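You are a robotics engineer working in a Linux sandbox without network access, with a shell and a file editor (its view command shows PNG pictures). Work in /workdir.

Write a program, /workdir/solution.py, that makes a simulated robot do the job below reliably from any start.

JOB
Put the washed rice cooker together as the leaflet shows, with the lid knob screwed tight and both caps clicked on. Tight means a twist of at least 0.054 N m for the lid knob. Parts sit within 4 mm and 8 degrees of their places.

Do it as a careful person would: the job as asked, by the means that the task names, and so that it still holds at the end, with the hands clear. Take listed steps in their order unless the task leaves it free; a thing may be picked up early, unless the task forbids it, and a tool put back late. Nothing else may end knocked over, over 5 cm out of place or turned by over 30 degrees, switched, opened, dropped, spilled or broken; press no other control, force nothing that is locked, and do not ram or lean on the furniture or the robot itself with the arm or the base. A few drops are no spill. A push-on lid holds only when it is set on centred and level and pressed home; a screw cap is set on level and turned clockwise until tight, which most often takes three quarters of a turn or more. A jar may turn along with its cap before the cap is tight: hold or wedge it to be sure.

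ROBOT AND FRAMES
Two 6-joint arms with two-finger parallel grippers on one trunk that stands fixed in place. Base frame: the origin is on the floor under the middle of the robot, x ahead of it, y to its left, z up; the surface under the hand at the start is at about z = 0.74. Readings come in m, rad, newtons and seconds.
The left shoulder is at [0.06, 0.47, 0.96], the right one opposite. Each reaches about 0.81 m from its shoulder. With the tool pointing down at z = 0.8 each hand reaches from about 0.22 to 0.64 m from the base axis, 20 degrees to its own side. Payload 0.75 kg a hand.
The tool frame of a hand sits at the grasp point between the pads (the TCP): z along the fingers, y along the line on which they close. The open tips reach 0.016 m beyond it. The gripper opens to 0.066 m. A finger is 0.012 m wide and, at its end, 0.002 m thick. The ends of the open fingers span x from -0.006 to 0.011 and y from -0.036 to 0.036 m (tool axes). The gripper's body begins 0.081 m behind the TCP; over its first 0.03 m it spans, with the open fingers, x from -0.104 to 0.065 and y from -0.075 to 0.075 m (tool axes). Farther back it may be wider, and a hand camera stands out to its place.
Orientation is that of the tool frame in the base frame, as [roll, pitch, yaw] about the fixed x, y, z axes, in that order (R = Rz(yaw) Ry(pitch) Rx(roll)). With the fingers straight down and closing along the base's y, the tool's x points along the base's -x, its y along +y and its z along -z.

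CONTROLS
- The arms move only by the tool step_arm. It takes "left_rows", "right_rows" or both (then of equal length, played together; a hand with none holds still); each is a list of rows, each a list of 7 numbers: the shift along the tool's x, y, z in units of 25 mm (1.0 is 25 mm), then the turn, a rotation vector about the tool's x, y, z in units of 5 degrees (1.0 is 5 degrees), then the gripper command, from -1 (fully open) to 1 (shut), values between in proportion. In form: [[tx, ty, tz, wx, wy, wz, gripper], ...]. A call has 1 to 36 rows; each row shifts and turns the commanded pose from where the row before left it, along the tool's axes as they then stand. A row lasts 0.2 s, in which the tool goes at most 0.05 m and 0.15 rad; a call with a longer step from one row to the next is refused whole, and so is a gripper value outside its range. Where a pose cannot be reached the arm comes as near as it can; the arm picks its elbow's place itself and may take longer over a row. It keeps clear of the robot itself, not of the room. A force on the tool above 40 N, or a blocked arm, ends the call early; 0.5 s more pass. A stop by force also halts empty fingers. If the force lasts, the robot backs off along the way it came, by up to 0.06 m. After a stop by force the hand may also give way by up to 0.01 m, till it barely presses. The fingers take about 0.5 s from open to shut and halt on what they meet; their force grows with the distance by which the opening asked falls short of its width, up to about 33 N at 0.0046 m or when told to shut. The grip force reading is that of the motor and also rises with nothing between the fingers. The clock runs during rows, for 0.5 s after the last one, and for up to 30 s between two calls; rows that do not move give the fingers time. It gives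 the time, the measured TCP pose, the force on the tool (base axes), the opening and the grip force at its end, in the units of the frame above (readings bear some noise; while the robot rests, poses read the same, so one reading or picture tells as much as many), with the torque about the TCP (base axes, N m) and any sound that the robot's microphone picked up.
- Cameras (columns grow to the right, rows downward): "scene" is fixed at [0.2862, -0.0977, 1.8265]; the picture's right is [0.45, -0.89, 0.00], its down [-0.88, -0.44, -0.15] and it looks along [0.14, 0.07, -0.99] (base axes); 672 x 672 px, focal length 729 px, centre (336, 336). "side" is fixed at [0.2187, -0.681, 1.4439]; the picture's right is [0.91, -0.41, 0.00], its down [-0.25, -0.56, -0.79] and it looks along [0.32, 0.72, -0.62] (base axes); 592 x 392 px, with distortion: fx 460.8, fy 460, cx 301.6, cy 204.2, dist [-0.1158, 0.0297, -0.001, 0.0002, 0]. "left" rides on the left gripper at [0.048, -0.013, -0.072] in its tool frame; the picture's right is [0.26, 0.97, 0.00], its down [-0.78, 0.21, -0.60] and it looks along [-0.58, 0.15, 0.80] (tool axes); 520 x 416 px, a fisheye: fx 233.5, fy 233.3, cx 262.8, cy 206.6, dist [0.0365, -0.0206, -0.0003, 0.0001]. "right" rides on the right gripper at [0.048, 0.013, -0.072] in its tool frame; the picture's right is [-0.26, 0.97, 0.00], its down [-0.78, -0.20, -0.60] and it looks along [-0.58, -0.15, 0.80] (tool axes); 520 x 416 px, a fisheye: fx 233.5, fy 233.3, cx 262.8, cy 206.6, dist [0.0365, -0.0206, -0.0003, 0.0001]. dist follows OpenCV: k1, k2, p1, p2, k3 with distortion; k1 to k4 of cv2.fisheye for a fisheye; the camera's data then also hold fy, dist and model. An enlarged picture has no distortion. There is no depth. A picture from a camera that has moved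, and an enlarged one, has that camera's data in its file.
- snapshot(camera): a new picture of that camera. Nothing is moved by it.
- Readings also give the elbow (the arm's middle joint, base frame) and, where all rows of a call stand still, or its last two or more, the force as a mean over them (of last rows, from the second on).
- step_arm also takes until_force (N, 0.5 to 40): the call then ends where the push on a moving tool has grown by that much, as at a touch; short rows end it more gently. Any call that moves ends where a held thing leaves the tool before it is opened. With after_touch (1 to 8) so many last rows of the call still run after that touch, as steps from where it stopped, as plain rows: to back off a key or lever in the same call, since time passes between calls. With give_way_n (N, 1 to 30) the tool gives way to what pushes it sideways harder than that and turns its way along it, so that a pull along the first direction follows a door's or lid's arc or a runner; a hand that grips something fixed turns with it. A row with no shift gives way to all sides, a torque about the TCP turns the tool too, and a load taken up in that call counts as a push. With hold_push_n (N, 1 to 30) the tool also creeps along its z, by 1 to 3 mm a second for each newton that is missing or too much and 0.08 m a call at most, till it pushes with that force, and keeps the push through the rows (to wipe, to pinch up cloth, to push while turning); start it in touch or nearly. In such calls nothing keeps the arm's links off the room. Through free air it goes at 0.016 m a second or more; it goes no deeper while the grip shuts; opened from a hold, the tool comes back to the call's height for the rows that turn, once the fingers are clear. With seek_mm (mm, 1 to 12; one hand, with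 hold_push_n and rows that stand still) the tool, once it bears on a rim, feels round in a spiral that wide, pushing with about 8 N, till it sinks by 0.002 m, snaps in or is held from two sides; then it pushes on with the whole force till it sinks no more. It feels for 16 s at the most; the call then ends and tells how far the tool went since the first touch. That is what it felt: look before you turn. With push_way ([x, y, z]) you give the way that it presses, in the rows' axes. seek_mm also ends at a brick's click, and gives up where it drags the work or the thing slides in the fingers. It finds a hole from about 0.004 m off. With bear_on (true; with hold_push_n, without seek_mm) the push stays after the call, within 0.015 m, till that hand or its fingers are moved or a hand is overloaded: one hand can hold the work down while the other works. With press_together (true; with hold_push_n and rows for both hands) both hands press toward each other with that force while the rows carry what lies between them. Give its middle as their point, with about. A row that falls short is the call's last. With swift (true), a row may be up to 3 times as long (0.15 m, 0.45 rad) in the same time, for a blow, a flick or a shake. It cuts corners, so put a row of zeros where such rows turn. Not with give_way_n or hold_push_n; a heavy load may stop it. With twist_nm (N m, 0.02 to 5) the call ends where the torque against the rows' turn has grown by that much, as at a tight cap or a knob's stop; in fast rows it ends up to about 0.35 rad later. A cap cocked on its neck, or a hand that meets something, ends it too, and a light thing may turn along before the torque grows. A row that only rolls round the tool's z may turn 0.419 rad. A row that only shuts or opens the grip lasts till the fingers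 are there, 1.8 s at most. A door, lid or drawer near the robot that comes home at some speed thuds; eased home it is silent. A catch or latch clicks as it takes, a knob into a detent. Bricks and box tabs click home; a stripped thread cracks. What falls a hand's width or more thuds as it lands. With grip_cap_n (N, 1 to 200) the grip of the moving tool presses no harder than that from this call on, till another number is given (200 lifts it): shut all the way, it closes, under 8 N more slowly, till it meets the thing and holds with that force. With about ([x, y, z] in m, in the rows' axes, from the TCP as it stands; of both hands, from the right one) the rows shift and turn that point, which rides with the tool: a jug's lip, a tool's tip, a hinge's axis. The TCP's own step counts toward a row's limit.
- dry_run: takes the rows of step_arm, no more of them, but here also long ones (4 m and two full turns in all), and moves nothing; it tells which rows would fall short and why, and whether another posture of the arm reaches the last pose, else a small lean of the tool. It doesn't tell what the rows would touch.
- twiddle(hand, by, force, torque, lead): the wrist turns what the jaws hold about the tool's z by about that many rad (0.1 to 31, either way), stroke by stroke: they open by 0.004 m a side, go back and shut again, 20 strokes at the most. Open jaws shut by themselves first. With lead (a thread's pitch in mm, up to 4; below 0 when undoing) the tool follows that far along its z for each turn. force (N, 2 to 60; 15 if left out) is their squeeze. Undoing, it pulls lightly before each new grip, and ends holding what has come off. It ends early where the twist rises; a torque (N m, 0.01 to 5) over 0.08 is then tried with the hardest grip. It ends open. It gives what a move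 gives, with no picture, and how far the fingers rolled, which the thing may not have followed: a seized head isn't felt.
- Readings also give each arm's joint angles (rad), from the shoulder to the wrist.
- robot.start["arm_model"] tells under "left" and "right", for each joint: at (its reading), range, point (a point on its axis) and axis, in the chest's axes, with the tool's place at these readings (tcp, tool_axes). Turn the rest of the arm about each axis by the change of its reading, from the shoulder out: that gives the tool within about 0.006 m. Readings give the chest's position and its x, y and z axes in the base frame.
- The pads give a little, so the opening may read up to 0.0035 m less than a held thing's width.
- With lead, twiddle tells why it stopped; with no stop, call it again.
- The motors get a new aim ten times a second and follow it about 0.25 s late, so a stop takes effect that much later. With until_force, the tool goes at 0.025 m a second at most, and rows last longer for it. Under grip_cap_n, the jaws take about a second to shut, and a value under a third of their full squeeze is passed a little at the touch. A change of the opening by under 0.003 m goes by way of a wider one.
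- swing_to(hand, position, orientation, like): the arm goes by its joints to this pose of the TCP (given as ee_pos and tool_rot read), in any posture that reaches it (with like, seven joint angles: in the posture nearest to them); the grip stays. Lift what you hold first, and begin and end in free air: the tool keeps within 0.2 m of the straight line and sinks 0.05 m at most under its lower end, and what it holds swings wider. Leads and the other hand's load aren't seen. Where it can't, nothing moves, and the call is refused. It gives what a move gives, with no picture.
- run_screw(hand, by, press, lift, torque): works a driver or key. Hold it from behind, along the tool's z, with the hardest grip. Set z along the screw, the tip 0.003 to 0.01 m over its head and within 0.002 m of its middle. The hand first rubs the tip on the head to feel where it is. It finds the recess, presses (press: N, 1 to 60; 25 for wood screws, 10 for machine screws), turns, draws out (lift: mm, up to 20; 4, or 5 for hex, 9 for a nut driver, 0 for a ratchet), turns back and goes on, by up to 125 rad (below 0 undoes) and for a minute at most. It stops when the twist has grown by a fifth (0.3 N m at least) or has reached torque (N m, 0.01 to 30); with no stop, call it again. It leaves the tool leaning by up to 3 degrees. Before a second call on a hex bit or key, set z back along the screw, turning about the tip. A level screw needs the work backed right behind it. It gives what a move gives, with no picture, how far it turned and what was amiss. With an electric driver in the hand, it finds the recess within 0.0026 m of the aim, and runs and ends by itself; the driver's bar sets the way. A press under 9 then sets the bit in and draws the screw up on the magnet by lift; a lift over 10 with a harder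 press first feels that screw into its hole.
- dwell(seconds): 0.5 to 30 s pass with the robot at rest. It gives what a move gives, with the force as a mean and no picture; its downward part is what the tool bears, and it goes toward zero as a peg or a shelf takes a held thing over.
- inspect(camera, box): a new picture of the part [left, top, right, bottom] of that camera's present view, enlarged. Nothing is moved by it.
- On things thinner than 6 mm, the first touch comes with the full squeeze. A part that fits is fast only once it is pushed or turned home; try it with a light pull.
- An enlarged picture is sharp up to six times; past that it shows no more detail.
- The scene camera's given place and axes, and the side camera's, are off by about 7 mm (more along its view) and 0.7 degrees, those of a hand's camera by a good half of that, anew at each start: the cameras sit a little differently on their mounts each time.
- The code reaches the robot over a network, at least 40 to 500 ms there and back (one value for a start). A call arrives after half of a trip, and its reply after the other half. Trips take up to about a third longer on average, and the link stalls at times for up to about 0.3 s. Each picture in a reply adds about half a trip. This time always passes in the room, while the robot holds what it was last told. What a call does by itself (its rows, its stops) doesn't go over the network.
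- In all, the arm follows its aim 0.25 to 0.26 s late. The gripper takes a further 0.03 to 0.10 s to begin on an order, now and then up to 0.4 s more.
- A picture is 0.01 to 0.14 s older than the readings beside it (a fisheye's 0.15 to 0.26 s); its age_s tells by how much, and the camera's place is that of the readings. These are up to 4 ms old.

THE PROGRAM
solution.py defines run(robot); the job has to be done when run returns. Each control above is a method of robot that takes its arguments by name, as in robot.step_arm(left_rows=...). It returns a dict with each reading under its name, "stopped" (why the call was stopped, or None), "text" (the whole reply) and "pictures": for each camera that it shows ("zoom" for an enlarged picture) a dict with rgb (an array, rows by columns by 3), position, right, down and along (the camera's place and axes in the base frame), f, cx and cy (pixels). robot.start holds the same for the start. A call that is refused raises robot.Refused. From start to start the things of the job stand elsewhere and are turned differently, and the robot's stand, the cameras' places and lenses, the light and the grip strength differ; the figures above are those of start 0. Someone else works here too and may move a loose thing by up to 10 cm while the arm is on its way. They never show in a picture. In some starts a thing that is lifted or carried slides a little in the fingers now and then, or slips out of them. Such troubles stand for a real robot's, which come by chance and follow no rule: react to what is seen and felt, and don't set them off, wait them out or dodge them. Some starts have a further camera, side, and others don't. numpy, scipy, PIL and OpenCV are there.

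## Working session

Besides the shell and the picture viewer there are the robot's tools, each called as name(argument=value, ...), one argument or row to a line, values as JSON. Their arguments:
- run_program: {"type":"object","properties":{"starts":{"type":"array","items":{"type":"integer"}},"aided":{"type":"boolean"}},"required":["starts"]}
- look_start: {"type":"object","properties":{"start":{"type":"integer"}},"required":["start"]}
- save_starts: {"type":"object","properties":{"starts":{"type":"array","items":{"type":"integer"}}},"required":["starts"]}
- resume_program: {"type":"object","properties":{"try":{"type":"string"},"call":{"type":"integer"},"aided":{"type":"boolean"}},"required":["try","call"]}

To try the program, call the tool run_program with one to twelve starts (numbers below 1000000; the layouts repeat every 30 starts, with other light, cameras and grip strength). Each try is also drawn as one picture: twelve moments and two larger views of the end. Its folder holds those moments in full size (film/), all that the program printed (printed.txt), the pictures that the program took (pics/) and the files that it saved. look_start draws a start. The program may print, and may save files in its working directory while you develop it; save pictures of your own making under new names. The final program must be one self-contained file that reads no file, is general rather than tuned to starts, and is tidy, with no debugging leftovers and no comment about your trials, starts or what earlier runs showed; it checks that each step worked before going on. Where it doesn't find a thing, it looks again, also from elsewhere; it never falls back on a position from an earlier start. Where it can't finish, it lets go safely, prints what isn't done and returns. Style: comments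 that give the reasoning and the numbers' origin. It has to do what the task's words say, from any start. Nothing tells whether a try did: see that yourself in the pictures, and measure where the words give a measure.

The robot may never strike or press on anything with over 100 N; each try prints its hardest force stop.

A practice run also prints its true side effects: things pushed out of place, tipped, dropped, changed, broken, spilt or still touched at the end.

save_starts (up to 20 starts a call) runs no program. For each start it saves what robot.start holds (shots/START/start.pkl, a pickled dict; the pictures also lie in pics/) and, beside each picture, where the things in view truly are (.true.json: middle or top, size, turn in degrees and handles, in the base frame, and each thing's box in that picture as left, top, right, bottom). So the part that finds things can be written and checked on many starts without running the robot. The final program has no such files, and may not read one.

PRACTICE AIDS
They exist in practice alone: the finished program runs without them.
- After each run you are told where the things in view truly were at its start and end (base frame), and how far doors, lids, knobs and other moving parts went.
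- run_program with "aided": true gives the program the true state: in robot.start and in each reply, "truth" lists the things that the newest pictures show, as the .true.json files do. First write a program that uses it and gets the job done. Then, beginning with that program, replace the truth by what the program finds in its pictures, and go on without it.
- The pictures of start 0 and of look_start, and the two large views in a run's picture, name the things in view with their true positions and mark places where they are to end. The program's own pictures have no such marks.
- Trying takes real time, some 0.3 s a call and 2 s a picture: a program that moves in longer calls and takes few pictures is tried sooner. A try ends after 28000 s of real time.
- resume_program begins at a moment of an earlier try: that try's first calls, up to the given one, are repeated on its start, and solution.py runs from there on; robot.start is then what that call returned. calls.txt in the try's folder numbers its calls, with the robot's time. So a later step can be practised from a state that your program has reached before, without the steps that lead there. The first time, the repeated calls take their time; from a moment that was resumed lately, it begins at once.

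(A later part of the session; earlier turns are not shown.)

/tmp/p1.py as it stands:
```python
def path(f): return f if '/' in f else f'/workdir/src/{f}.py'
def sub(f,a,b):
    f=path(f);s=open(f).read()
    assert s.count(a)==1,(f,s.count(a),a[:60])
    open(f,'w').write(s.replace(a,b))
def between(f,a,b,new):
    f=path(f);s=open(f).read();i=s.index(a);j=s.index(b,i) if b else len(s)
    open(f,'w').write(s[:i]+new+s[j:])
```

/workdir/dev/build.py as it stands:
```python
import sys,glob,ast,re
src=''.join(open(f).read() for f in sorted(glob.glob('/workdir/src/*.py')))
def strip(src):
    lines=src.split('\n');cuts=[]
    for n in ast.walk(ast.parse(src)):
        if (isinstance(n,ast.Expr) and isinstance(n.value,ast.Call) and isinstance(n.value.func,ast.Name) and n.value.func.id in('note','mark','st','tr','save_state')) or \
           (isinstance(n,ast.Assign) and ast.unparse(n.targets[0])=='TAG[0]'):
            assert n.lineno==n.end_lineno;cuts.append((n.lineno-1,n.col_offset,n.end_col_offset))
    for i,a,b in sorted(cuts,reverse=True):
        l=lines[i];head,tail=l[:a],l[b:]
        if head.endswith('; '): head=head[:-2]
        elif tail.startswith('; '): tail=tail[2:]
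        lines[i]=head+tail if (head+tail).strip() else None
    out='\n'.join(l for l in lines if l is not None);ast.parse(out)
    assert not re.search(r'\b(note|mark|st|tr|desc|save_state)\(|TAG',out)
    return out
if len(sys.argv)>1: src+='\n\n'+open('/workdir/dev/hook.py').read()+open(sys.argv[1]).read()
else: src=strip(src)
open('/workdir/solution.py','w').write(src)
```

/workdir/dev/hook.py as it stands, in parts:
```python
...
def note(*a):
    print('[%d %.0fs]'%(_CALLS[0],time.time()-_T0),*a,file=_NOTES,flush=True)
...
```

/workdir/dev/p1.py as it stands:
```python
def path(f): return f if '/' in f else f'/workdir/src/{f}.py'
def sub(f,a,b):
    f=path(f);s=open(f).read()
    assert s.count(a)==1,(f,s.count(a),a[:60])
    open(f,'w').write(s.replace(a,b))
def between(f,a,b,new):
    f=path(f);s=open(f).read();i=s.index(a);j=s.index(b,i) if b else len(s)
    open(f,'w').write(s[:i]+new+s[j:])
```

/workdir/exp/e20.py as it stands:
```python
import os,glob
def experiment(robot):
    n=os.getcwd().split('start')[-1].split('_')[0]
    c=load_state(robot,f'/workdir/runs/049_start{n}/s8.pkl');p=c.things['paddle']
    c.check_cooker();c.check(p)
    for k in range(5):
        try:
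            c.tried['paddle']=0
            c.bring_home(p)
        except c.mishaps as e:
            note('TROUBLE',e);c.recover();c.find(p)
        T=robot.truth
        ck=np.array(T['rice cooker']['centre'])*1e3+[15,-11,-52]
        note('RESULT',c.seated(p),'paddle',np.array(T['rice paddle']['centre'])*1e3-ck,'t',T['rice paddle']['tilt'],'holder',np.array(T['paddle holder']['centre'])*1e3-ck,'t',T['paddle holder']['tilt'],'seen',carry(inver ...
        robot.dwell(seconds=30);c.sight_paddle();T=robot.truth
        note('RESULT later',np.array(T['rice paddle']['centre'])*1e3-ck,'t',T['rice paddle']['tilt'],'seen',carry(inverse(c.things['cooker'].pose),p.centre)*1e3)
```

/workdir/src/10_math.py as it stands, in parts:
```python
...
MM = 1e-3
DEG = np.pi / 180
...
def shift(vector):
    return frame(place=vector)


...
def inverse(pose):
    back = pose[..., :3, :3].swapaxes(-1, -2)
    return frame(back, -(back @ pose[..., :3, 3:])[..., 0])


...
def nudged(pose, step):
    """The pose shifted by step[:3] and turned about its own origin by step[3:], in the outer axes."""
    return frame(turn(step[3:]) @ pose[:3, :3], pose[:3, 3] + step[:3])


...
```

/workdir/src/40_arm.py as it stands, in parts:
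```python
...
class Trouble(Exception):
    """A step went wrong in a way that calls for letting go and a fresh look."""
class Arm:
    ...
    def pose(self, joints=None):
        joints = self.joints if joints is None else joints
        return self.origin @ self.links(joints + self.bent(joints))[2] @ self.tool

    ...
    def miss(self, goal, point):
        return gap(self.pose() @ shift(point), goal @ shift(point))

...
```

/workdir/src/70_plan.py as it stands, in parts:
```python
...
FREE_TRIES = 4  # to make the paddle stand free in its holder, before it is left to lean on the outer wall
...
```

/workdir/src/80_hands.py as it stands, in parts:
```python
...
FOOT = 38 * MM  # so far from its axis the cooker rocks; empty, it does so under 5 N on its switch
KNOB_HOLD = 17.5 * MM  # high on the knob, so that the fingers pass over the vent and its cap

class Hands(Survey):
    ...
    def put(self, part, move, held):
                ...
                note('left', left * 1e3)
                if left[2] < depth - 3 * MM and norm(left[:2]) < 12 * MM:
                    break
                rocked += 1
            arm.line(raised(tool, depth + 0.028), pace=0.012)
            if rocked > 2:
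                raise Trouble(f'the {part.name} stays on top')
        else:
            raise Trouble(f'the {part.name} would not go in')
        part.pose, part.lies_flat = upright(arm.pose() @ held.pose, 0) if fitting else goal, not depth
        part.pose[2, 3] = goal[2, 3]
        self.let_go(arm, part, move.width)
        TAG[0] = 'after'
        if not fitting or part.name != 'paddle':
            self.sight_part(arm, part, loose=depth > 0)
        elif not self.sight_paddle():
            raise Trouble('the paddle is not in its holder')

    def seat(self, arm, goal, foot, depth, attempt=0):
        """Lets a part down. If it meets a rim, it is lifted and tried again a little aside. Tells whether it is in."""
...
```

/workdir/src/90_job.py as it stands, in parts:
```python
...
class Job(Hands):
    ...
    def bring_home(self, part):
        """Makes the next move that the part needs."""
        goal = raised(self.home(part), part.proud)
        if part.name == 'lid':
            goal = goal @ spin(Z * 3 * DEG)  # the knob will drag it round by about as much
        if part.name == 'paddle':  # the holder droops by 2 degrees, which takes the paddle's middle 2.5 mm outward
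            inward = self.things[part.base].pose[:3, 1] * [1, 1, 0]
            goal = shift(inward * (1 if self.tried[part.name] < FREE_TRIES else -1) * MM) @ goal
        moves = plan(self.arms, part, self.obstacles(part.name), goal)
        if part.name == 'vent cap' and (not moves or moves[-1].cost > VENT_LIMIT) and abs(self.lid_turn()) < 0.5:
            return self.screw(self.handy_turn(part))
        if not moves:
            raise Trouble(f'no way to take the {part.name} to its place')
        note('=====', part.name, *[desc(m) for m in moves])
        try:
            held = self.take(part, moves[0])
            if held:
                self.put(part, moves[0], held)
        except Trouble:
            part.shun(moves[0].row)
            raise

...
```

```bash
cd /workdir && cp -r src bak/src_053 && python3 - <<'E'
exec(open('/workdir/dev/p1.py').read())
sub('90_job',"""        if part.name == 'paddle':  # the holder droops by 2 degrees, which takes the paddle's middle 2.5 mm outward
            inward = self.things[part.base].pose[:3, 1] * [1, 1, 0]
            goal = shift(inward * (1 if self.tried[part.name] < FREE_TRIES else -1) * MM) @ goal
""","")
sub('80_hands',"""            raise Trouble(f'the {part.name} would not go in')
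""","""            raise Trouble(f'the {part.name} would not go in')
        if fitting and part.name == 'paddle':  # the holder droops 2 degrees, which takes its middle 2.5 mm outward
            inward = base.pose[:3, 1] * [1, 1, 0] * (2.5 if self.tried[part.name] <= FREE_TRIES else -1) * MM
            self.seat(arm, shift(inward) @ aim @ inverse(held.pose), held.pose[:3, 3], 0)
            note('shoved', arm.miss(shift(inward) @ aim @ inverse(held.pose), held.pose[:3, 3]) * 1e3)
""")
E
python3 dev/build.py exp/e20.py && echo ok
```

```text
ok
```

resume_program(
  try="049_start153",
  call=556,
  aided=true,
)

```text
start 153: the program ran to its end; ended at 1620 s after 243 calls; force stops 0; side effects: none; picture: runs/054_start153/film.png
truly, at the start (base frame, m): inner pot middle [0.536, 0.329, 0.789], turned -90.0 degrees; steam basket middle [0.369, 0.329, 0.768], turned -90.0 degrees; cooker lid middle [0.626, -0.132, 0.768], turned -76.0 degrees; drip cup middle [0.316, 0.218, 0.769], turned 30.0 degrees; paddle holder middle [0.316, -0.081, 0.771], turned 144.0 degrees; rice paddle middle [0.356, -0.172, 0.824], turned -90.0 degrees; lid knob middle [0.289, 0.129, 0.761], turned 174.0 degrees; vent cap middle [0.314, 0.028, 0.757], turned 35.0 degrees; switch cap middle [0.509, -0.08, 0.757], turned -120.0 degrees; tamari flask middle [0.316, -0.305, 0.756], turned -87.0 degrees; mirin flask middle [0.391, -0.305, 0.756], turned -94.0 degrees; rice cooker middle [0.501, 0.115, 0.802], turned -90.0 degrees; walnut board middle [0.451, 0.104, 0.761], turned -90.0 degrees; starch packet middle [0.471, -0.303, 0.758], turned -85.0 degrees; sesame tin middle [0.556, -0.26, 0.759], turned -82.0 degrees; ginger tin middle [0.561, -0.34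, 0.76], turned -102.0 degrees
truly, at the end (base frame, m): inner pot middle [0.517, 0.103, 0.834], turned -65.0 degrees; steam basket middle [0.516, 0.104, 0.867], turned -46.0 degrees; cooker lid middle [0.516, 0.103, 0.889], turned -92.0 degrees; drip cup middle [0.517, 0.204, 0.819], turned -90.0 degrees; paddle holder middle [0.517, 0.007, 0.821], turned -87.0 degrees; rice paddle middle [0.518, 0.0, 0.876], turned -87.0 degrees; lid knob middle [0.516, 0.103, 0.908], turned -128.0 degrees; vent cap middle [0.554, 0.102, 0.9], turned 138.0 degrees; switch cap middle [0.419, 0.104, 0.801], turned -92.0 degrees; brown carton left bottom flap middle [0.336, -0.475, 0.748], turned to 0.0 degrees (shut 90.0, open 0.0); brown carton front bottom flap middle [0.332, -0.505, 0.742], turned to 0.0 degrees (shut 90.0, open 0.0); brown carton left wall middle [0.416, -0.475, 0.748], turned to 2.0 degrees (shut 90.0, open 0.0); tamari flask middle [0.316, -0.305, 0.756], turned -87.0 degrees; brown carton middle [0.416, -0.505, 0.742], turned -90.0 degrees; dinner tray middle [0.394, 0.584, 0.749], turned -90.0 degrees; mirin flask middle [0.391, -0.305, 0.756], turned -94.0 degrees
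truly, parts that move: brown carton left bottom flap turns from 90 (shut) to 0 (open) degrees: 0 at the start, 0 to 0 on the way, 0 at the end; brown carton front bottom flap turns from 90 (shut) to 0 (open) degrees: 0 at the start, 0 to 0 on the way, 0 at the end; brown carton left wall turns from 90 (shut) to 0 (open) degrees: 2 at the start, 2 to 2 on the way, 2 at the end; brown carton back bottom flap turns from 90 (shut) to 0 (open) degrees: 0 at the start, 0 to 0 on the way, 0 at the end; brown carton left top flap turns from 90 (shut) to 0 (open) degrees: 0 at the start, 0 to 0 on the way, 0 at the end
```

```bash
cd /workdir && for d in runs/054*; do echo $d; grep "RESULT [TF]\|left\|peck\|=====\|TROUBLE\|base\|shoved" $d/notes.txt | cut -c1-200 | head -70; done
```

```text
runs/054_start153
[3 11s] ===== paddle Rw9:44@0>45@0
[16 33s] base paddle holder 0.56 30 [-1.2 -0.8 -0.   4.7 29.8  1.3]
[22 40s] peck 0 [0. 0.] hover [ -0.1  -1.  -41.   -1.2  -0.4  -0.2]
[32 60s] left [ 1.8 -0.6 -0.3]
[39 80s] peck 0 [0. 0.] hover [ 0.1  0.  -0.9 -0.9 -0.3 -7. ]
[39 80s] shoved [ 0.1  0.  -0.9 -0.9 -0.3 -7. ]
[47 97s] RESULT False paddle [   0. -105.  126.] t 3 holder [  0. -97.  71.] t 2 seen [  -0.4 -104.9  126.3] [ 3.1  0.  -0.6]
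[49 111s] ===== paddle Rw9:45@2>45@0
[73 146s] base paddle holder 0.57 306 [  1.   -0.8  -0.3   7.3  -9.1 -10.6]
[80 158s] peck 0 [0. 0.] hover [ -0.    0.7 -40.5  15.7  -7.1   6. ]
[92 180s] left [-1.  -1.   0.4]
[97 192s] peck 0 [0. 0.] hover [ 0.2 -0.4 -1.6  0.7  1.1 -3.6]
[100 200s] shoved [-1.2  0.2 -0.7 -0.9  8.5 -2.8]
[108 212s] RESULT True paddle [   1. -103.  126.] t 3 holder [  0. -97.  71.] t 2 seen [   0.6 -102.4  126.3] [2.8 0.8 0.4]
[110 225s] ===== paddle Rw9:44@3>45@0
[124 243s] base paddle holder 0.57 352 [ 0.9 -1.2 -0.5 -3.2 -7.6 -2.6]
[129 248s] peck 0 [0. 0.] hover [  1.2   0.5 -36.4   3.2  -5.6  -5.1]
[136 259s] left [-2.7 -0.1  0.5]
[138 264s] peck 0 [0. 0.] hover [ 0.3 -0.2 -1.5 -7.4 -5.1 -4.5]
[142 273s] shoved [-0.1  0.2 -0.9 -5.6  5.5 -2.3]
[150 284s] RESULT True paddle [   2. -103.  126.] t 2 holder [  0. -97.  71.] t 1 seen [   2.3 -101.7  126.5] [ 1.6  0.9 -0.2]
[152 299s] ===== paddle Lw9:44@1>45@0
[165 324s] base paddle holder 0.56 341 [  1.7  -2.   -0.7 -37.5  -6.1  53.9]
[167 328s] peck 0 [0. 0.] hover [  0.6  -0.8 -41.1   8.3  15.   11.8]
[179 349s] left [-1.4 -0.9 -0.2]
[183 366s] peck 0 [0. 0.] hover [  0.3  -0.3  -1.7 -19.1 -14.7 -12.7]
[184 368s] shoved [ -2.2   0.4  -0.1 -23.7  -2.1  -1.5]
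[192 382s] RESULT True paddle [   2. -100.  126.] t 2 holder [  0. -97.  71.] t 1 seen [  2.5 -99.3 126.4] [1.3 0.9 1.9]
[194 400s] ===== paddle Rw9:44@3>45@0
[212 432s] base paddle holder 0.48 359 [ 1.7  0.8 -0.6 32.2 -4.8 45.8]
[216 438s] peck 0 [0. 0.] hover [ -0.3   0.  -40.    8.7  -7.9   2.7]
[225 455s] left [-2.9 -2.2  0.5]
[227 460s] peck 0 [0. 0.] hover [  0.3  -0.3  -1.4   6.9 -11.4  -3.4]
[233 474s] shoved [ 0.9  2.5 -1.2  9.8 -8.4  5.5]
[241 487s] RESULT True paddle [   1. -104.  126.] t 1 holder [  0. -97.  71.] t 1 seen [   1.3 -102.9  126.4] [1.5 0.8 2.6]
```

resume_program(
  try="049_start222",
  call=696,
  aided=true,
)

```text
start 222: the program ran to its end; ended at 2060 s after 266 calls; force stops 0; side effects: none; picture: runs/055_start222/film.png
truly, at the start (base frame, m): inner pot middle [0.536, 0.229, 0.789], turned -90.0 degrees; steam basket middle [0.369, 0.229, 0.768], turned -90.0 degrees; cooker lid middle [0.513, -0.223, 0.769], turned -171.0 degrees; drip cup middle [0.288, 0.076, 0.769], turned -74.0 degrees; paddle holder middle [0.318, -0.178, 0.771], turned -102.0 degrees; rice paddle middle [0.356, -0.272, 0.824], turned -90.0 degrees; lid knob middle [0.273, 0.02, 0.756], turned -42.0 degrees; vent cap middle [0.308, -0.103, 0.757], turned 102.0 degrees; switch cap middle [0.342, 0.134, 0.757], turned -166.0 degrees; rice cooker middle [0.501, 0.015, 0.802], turned -90.0 degrees; walnut board middle [0.451, 0.004, 0.761], turned -90.0 degrees; white cruet middle [0.666, 0.219, 0.778], turned -50.0 degrees; tamari flask middle [0.316, -0.405, 0.756], turned -87.0 degrees; dinner tray middle [0.394, 0.484, 0.749], turned -90.0 degrees; green teacup middle [0.674, 0.139, 0.773], turned -90.0 degrees; mirin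 flask middle [0.391, -0.405, 0.756], turned -94.0 degrees
truly, at the end (base frame, m): inner pot middle [0.517, 0.003, 0.834], turned -142.0 degrees; steam basket middle [0.517, 0.003, 0.867], turned 128.0 degrees; cooker lid middle [0.516, 0.004, 0.889], turned -89.0 degrees; drip cup middle [0.517, 0.104, 0.819], turned -90.0 degrees; paddle holder middle [0.516, -0.093, 0.821], turned -91.0 degrees; rice paddle middle [0.516, -0.099, 0.876], turned -91.0 degrees; lid knob middle [0.516, 0.004, 0.908], turned -148.0 degrees; vent cap middle [0.555, 0.005, 0.901], turned 132.0 degrees; switch cap middle [0.419, 0.004, 0.801], turned -89.0 degrees; dinner tray middle [0.394, 0.484, 0.749], turned -90.0 degrees; brown carton back bottom flap middle [0.332, -0.745, 0.751], turned to 0.0 degrees (shut 90.0, open 0.0); brown carton front bottom flap middle [0.332, -0.605, 0.742], turned to 0.0 degrees (shut 90.0, open 0.0); brown carton left bottom flap middle [0.336, -0.575, 0.748], turned to 0.0 degrees (shut 90.0, open 0.0); brown carton back wall middle [0.416, -0.745, 0.751], turned to 178.0 degrees (shut 90.0, open 0.0); brown carton left wall middle [0.416, -0.575, 0.748], turned to 2.0 degrees (shut 90.0, open 0.0); tamari flask middle [0.316, -0.405, 0.756], turned -87.0 degrees
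truly, parts that move: brown carton back bottom flap turns from 90 (shut) to 0 (open) degrees: 0 at the start, 0 to 0 on the way, 0 at the end; brown carton front bottom flap turns from 90 (shut) to 0 (open) degrees: 0 at the start, 0 to 0 on the way, 0 at the end; brown carton left bottom flap turns from 90 (shut) to 0 (open) degrees: 0 at the start, 0 to 0 on the way, 0 at the end; brown carton back wall turns from 90 (shut) to 0 (open) degrees: 178 at the start, 178 to 178 on the way, 178 at the end; brown carton left wall turns from 90 (shut) to 0 (open) degrees: 2 at the start, 2 to 2 on the way, 2 at the end; brown carton left top flap turns from 90 (shut) to 0 (open) degrees: 0 at the start, 0 to 0 on the way, 0 at the end
```

```bash
cd /workdir; for d in runs/055*; do echo $d; grep "RESULT [TF]\|left\|peck\|=====\|TROUBLE\|base\|shoved" $d/notes.txt | cut -c1-200 | head -70; done; uptime
```

```text
runs/055_start222
[3 1672s] ===== paddle Rw9:22@1>22@0
[20 1712s] base paddle holder 0.52 371 [ 0.5 -1.1 -0.3 -3.4 -4.3  5.6]
[29 1730s] peck 0 [0. 0.] hover [ -1.4   0.6 -41.8   3.    4.    1.5]
[44 1765s] left [ 3.4 -1.2 -1.5]
[49 1791s] peck 0 [0. 0.] hover [ 0.1 -0.1 -3.9 -8.9  6.2 -2. ]
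[50 1796s] shoved [ -0.7  -0.3   1.  -13.1  11.3   1.4]
[58 1826s] RESULT False paddle [  -2. -110.  126.] t 10 holder [ -1. -97.  71.] t 2 seen [  -2.  -109.7  125.7] [10.1  0.   1.3]
[60 1854s] ===== paddle Rw9:24@24>22@0
[77 1901s] base paddle holder 0.49 370 [-0.2 -0.3 -0.5 34.2 -2.6 -6.6]
[82 1913s] peck 0 [0. 0.] hover [  0.2   0.7 -40.8   0.6  -3.7  -4. ]
[93 1937s] left [ 1.3 -2.6  0.4]
[103 1983s] peck 0 [0. 0.] hover [ 0.7  0.5 -2.7 -8.7  9.2 -0.6]
[105 1992s] shoved [  0.2  -1.1  -0.4 -17.5   9.4  -8.5]
[113 2014s] RESULT True paddle [  -3. -103.  126.] t 3 holder [ -2. -97.  71.] t 2 seen [  -2.2 -101.   126.4] [0.9 0.8 3.5]
[115 2039s] ===== paddle Rw9:22@9>22@0
[131 2074s] base paddle holder 0.5 370 [ 0.  -0.3 -0.5 35.2 -4.5 -2.2]
[134 2080s] peck 0 [0. 0.] hover [  0.2  -0.6 -41.7  -1.9  -0.3  -3. ]
[145 2107s] left [ 1.6 -2.3 -1.5]
[154 2144s] peck 0 [0. 0.] hover [-0.2  0.6 -2.9 -6.3  6.6 -1.7]
[157 2156s] shoved [ 0.7 -0.5  0.1 -6.1  6.8 -3.2]
[165 2183s] RESULT False paddle [  -3. -103.  126.] t 3 holder [ -2. -97.  71.] t 2 seen [  -3.  -102.5  126.4] [ 3.2 -0.1  2.1]
[167 2212s] ===== paddle Rw9:22@9>22@0
[183 2252s] base paddle holder 0.52 364 [ -0.8  -0.3  -0.6  14.7  -4.1 -33.9]
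[185 2257s] peck 0 [0. 0.] hover [  0.4  -0.3 -42.5   1.9   2.1  -0.6]
[201 2301s] left [-2.7 -2.1  0.2]
[204 2315s] peck 0 [0. 0.] hover [  0.1   0.1  -1.5 -12.3   5.6  -4.6]
[205 2318s] shoved [-0.3  0.8 -0.9 -7.3 11.5 -2.4]
[213 2343s] RESULT True paddle [  -1. -103.  126.] t 3 holder [ -2. -97.  71.] t 2 seen [  -1.1 -102.6  126.5] [ 3.  -0.   1.2]
[215 2366s] ===== paddle Rw9:22@8>22@0
[231 2405s] base paddle holder 0.49 368 [ -0.3  -0.4  -0.4  20.5  -5.2 -19.4]
[238 2419s] peck 0 [0. 0.] hover [  0.7   0.4 -41.6  -0.8  -3.3   1.7]
[250 2447s] left [-1.2 -1.4 -1.1]
[253 2455s] peck 0 [0. 0.] hover [-0.3 -0.1 -2.9 -4.6  0.6 -3.2]
[256 2463s] shoved [-0.   0.4  0.6  0.1  5.9 -5.1]
[264 2479s] RESULT True paddle [  -1. -103.  126.] t 3 holder [ -1. -97.  71.] t 2 seen [  -1.2 -103.3  126.4] [ 3.5 -0.   1.7]
 09:12:00 up 16:29,  0 users,  load average: 0.16, 0.09, 0.02
```

```bash
cd /workdir && grep -n "def nudged" -A8 src/10_math.py && grep -n "def upright" -A10 src/*.py && python3 - <<'E'
exec(open('/workdir/dev/p1.py').read())
sub('80_hands',"""        if fitting and part.name == 'paddle':  # the holder droops 2 degrees, which takes its middle 2.5 mm outward
            inward = base.pose[:3, 1] * [1, 1, 0] * (2.5 if self.tried[part.name] <= FREE_TRIES else -1) * MM
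            self.seat(arm, shift(inward) @ aim @ inverse(held.pose), held.pose[:3, 3], 0)
            note('shoved', arm.miss(shift(inward) @ aim @ inverse(held.pose), held.pose[:3, 3]) * 1e3)
""","""        if fitting and part.name == 'paddle':
            # The holder droops outward, so the paddle's middle is in its place only with the foot at the inner wall.
            inward = 3.5 * MM if self.tried[part.name] <= FREE_TRIES else 0
            along, across = self.things['cooker'].pose[:3, :2].T
            aim = nudged(aim, np.r_[across * inward, along * DROOP])
            self.seat(arm, aim @ inverse(held.pose), held.pose[:3, 3], 0)
            note('shoved', arm.miss(aim @ inverse(held.pose), held.pose[:3, 3]) * 1e3)
""")
sub('80_hands',"""KNOB_HOLD =""","""DROOP = 2.5 * DEG  # of the holder on its tongue
KNOB_HOLD =""")
E
python3 dev/build.py exp/e20.py && echo ok
```

```text
66:def nudged(pose, step):
67-    """The pose shifted by step[:3] and turned about its own origin by step[3:], in the outer axes."""
68-    return frame(turn(step[3:]) @ pose[:3, :3], pose[:3, 3] + step[:3])
69-
70-
71-def gap(a, b):
72-    """The step that takes pose a to pose b (see nudged)."""
73-    return np.r_[b[:3, 3] - a[:3, 3], turn_vector(b[:3, :3] @ a[:3, :3].T)]
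74-
src/74_find.py:31:def upright(pose, height):
src/74_find.py-32-    """The pose without its tilt, with the point at that height on its axis kept in place."""
src/74_find.py-33-    return frame(turns(Z, heading(pose[:3, 0])), carry(pose, Z * height) - Z * height)
src/74_find.py-34-
src/74_find.py-35-
src/74_find.py-36-def off_board(points):
src/74_find.py-37-    """How far beyond each of the board's four edges the points are."""
src/74_find.py-38-    return np.concatenate([BOARD[0] - points[..., :2], points[..., :2] - BOARD[1]], -1)
src/74_find.py-39-
src/74_find.py-40-
src/74_find.py-41-def white_of(view, cooker):
ok
```

resume_program(
  try="049_start222",
  call=696,
  aided=true,
)

```text
start 222: the program ran to its end; ended at 2015 s after 238 calls; force stops 0; side effects: none; picture: runs/056_start222/film.png
truly, at the start (base frame, m): inner pot middle [0.536, 0.229, 0.789], turned -90.0 degrees; steam basket middle [0.369, 0.229, 0.768], turned -90.0 degrees; cooker lid middle [0.513, -0.223, 0.769], turned -171.0 degrees; drip cup middle [0.288, 0.076, 0.769], turned -74.0 degrees; paddle holder middle [0.318, -0.178, 0.771], turned -102.0 degrees; rice paddle middle [0.356, -0.272, 0.824], turned -90.0 degrees; lid knob middle [0.273, 0.02, 0.756], turned -42.0 degrees; vent cap middle [0.308, -0.103, 0.757], turned 102.0 degrees; switch cap middle [0.342, 0.134, 0.757], turned -166.0 degrees; rice cooker middle [0.501, 0.015, 0.802], turned -90.0 degrees; walnut board middle [0.451, 0.004, 0.761], turned -90.0 degrees; white cruet middle [0.666, 0.219, 0.778], turned -50.0 degrees; tamari flask middle [0.316, -0.405, 0.756], turned -87.0 degrees; dinner tray middle [0.394, 0.484, 0.749], turned -90.0 degrees; green teacup middle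 [0.674, 0.139, 0.773], turned -90.0 degrees; mirin flask middle [0.391, -0.405, 0.756], turned -94.0 degrees
truly, at the end (base frame, m): inner pot middle [0.517, 0.003, 0.834], turned -142.0 degrees; steam basket middle [0.517, 0.003, 0.867], turned 128.0 degrees; cooker lid middle [0.516, 0.004, 0.889], turned -89.0 degrees; drip cup middle [0.517, 0.105, 0.819], turned -90.0 degrees; paddle holder middle [0.516, -0.093, 0.821], turned -93.0 degrees; rice paddle middle [0.514, -0.097, 0.876], turned -93.0 degrees; lid knob middle [0.516, 0.004, 0.908], turned -148.0 degrees; vent cap middle [0.555, 0.005, 0.901], turned 132.0 degrees; switch cap middle [0.419, 0.004, 0.801], turned -89.0 degrees; dinner tray middle [0.394, 0.484, 0.749], turned -90.0 degrees; brown carton back bottom flap middle [0.332, -0.745, 0.751], turned to 0.0 degrees (shut 90.0, open 0.0); brown carton front bottom flap middle [0.332, -0.605, 0.742], turned to 0.0 degrees (shut 90.0, open 0.0); brown carton left bottom flap middle [0.336, -0.575, 0.748], turned to 0.0 degrees (shut 90.0, open 0.0); brown carton back wall middle [0.416, -0.745, 0.751], turned to 178.0 degrees (shut 90.0, open 0.0); brown carton left wall middle [0.416, -0.575, 0.748], turned to 2.0 degrees (shut 90.0, open 0.0); tamari flask middle [0.316, -0.405, 0.756], turned -87.0 degrees
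truly, parts that move: brown carton back bottom flap turns from 90 (shut) to 0 (open) degrees: 0 at the start, 0 to 0 on the way, 0 at the end; brown carton front bottom flap turns from 90 (shut) to 0 (open) degrees: 0 at the start, 0 to 0 on the way, 0 at the end; brown carton left bottom flap turns from 90 (shut) to 0 (open) degrees: 0 at the start, 0 to 0 on the way, 0 at the end; brown carton left wall turns from 90 (shut) to 0 (open) degrees: 2 at the start, 2 to 2 on the way, 2 at the end; brown carton back wall turns from 90 (shut) to 0 (open) degrees: 178 at the start, 178 to 178 on the way, 178 at the end
```

```bash
cd /workdir; for d in runs/056*; do echo $d; grep "RESULT [TF]\|left\|peck\|=====\|TROUBLE\|base\|shoved" $d/notes.txt | cut -c1-200 | head -70; done
```

```text
runs/056_start222
[3 9s] ===== paddle Rw9:22@1>22@0
[20 30s] base paddle holder 0.53 347 [ 0.4 -1.4 -0.4 -1.6 -3.  -0.5]
[23 34s] peck 0 [0. 0.] hover [  0.1  -0.  -42.5   1.4   2.   -3.1]
[33 47s] left [ 2.5 -0.8 -0.5]
[36 54s] peck 0 [0. 0.] hover [-0.2 -0.3 -3.8 18.6 -9.   1.2]
[38 59s] shoved [  0.5  -0.1   0.7  12.3 -15.9   2.8]
[46 75s] RESULT True paddle [  -3. -104.  126.] t 3 holder [ -1. -97.  71.] t 2 seen [  -1.9 -101.6  126.3] [0.8 0.9 3.4]
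[48 88s] ===== paddle Rw9:21@5>22@0
[63 111s] base paddle holder 0.57 341 [ -0.6  -0.4  -0.3  -2.1  -2.5 -62.3]
[65 113s] peck 0 [0. 0.] hover [  0.5   0.2 -42.7  -0.5   1.8  -4.5]
[75 127s] left [ 0.3 -0.5 -1.5]
[84 149s] peck 0 [0. 0.] hover [ -0.7  -0.1  -4.8  15.7 -13.3   2.1]
[86 153s] shoved [ -0.6  -0.7   0.1  14.1 -13.    2.2]
[94 168s] RESULT True paddle [  -2. -101.  126.] t 2 holder [ -2. -97.  71.] t 1 seen [  -2.1 -100.5  126.5] [ 1.6 -0.   0.2]
[96 181s] ===== paddle Rw9:22@3>22@0
[112 202s] base paddle holder 0.55 379 [ -0.3  -0.7  -0.4   2.1  -3.9 -44. ]
[113 204s] peck 0 [0. 0.] hover [ -0.4   0.7 -40.1   0.9  14.6  -8.7]
[122 215s] left [ 1.7 -0.7 -1.1]
[128 230s] peck 0 [0. 0.] hover [ -0.1   0.6  -1.8   8.2 -10.7   0.4]
[130 234s] shoved [-0.5  0.4  0.   7.6 -8.7  2.6]
[138 247s] RESULT True paddle [  -3. -101.  126.] t 2 holder [ -2. -97.  71.] t 1 seen [  -2.7 -100.1  126.5] [0.8 0.3 0.3]
[140 261s] ===== paddle Rw9:22@2>22@0
[157 285s] base paddle holder 0.49 358 [ -0.4  -0.1  -0.5   3.   -4.2 -47.5]
[164 293s] peck 0 [0. 0.] hover [  0.4   1.1 -39.9   7.1  -3.8   0.9]
[176 308s] left [ 2.  -1.7 -1.4]
[181 322s] peck 0 [0. 0.] hover [ -0.3   0.1  -2.   14.3 -15.3   2.6]
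[182 324s] shoved [ -0.3   0.1   0.4  13.4 -15.1   0.7]
[190 339s] RESULT True paddle [  -3. -101.  126.] t 2 holder [ -2. -97.  71.] t 1 seen [  -2.7 -100.4  126.5] [1.  0.3 0.5]
[192 355s] ===== paddle Rw9:22@2>22@0
[208 384s] base paddle holder 0.53 336 [ -0.5  -0.3  -0.3  -0.9  -2.4 -44.6]
[210 387s] peck 0 [0. 0.] hover [  0.5   0.7 -42.1   6.6   0.3  -0.3]
[220 400s] left [ 1.3 -1.1 -0.6]
[226 421s] peck 0 [0. 0.] hover [  0.1  -0.4  -3.6  13.3 -14.7   3.1]
[228 427s] shoved [ -1.2  -0.5   0.9  11.6 -10.2   0.4]
[236 441s] RESULT True paddle [  -3. -101.  126.] t 2 holder [ -1. -97.  71.] t 1 seen [  -2.3 -100.2  126.5] [1.1 0.3 0.3]
```

```bash
cd /workdir && python3 dev/build.py && awk 'length>120' solution.py | wc -l && python3 -m pyflakes solution.py 2>&1 | head; python3 -c "import ast;ast.parse(open('solution.py').read())" && cp -r src bak/src_057 && cp solution.py bak/solution_057.py && diff bak/solution_051.py solution.py
```

```text
0
python3.13: No module named pyflakes
7a8
> import collections
1200a1202
> FREE_TRIES = 4  # to make the paddle stand free in its holder, before it is left to lean on the outer wall
1227,1228c1229
<         # The holder droops outward. A paddle that stands near its outer wall leans least.
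<         Part('paddle', paddle_shape(), 'paddle holder', (0, -101.3, 54), 39, 2,
---
>         Part('paddle', paddle_shape(), 'paddle holder', (0, -100.3, 54), 39, 2,
1531c1532
<         self.tried = set()  # the parts that a hand has brought to the cooker
---
>         self.tried = collections.Counter()  # how often a hand has brought each part to the cooker
1542,1543c1543,1546
<         if part.name == 'paddle':  # it has room to lean by 10 degrees, and its middle then stands 6 mm out
<             return norm(off[:3]) < 8 * MM and norm(off[3:5]) < 5.3 * DEG
---
>         if part.name == 'paddle':  # it has room to lean by 10 degrees, so its middle is what counts
>             astray = norm(part.centre - carry(self.things['cooker'].pose @ part.home, part.middle)) / MM
>             count = self.tried[part.name]
>             return astray < (3.2 + 0.3 * count if count <= FREE_TRIES else 8) and norm(off[3:5]) < 5.3 * DEG
1701c1704
<             return not self.sight_paddle()
---
>             return not (self.sight_paddle() and self.seated(part))
1791a1795
> DROOP = 2.5 * DEG  # of the holder on its tongue
1929c1933
<             self.tried.add(part.name)
---
>             self.tried[part.name] += 1
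1957a1962,1967
>         if fitting and part.name == 'paddle':
>             # The holder droops outward, so the paddle's middle is in its place only with the foot at the inner wall.
>             inward = 3.5 * MM if self.tried[part.name] <= FREE_TRIES else 0
>             along, across = self.things['cooker'].pose[:3, :2].T
>             aim = nudged(aim, np.r_[across * inward, along * DROOP])
>             self.seat(arm, aim @ inverse(held.pose), held.pose[:3, 3], 0)
1960c1970
<         self.let_go(arm, move.width)
---
>         self.let_go(arm, part, move.width)
1985,1986c1995,2000
<     def let_go(self, arm, width):
<         arm.set_fingers(self.widest(arm.pose(), width, DROP_GAP))
---
>     def let_go(self, arm, part, width):
>         opening = self.widest(arm.pose(), width, DROP_GAP)
>         if part.name == 'paddle':  # on the holder's sloping floor it would rock and topple, so it is let down in steps
>             for step in np.arange(width + 2 * MM, opening - 3 * MM, 3.2 * MM):
>                 arm.set_fingers(step)
>         arm.set_fingers(opening)
1988c2002,2003
<         arm.line(backed(arm.pose(), 0.04), pace=0.012)
---
>         top = carry(part.pose, part.shape.skin)[:, 2].max() - carry(arm.pose(), PAD)[2]
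>         arm.line(backed(arm.pose(), max(0.04, top + 0.015)), pace=0.012)
```

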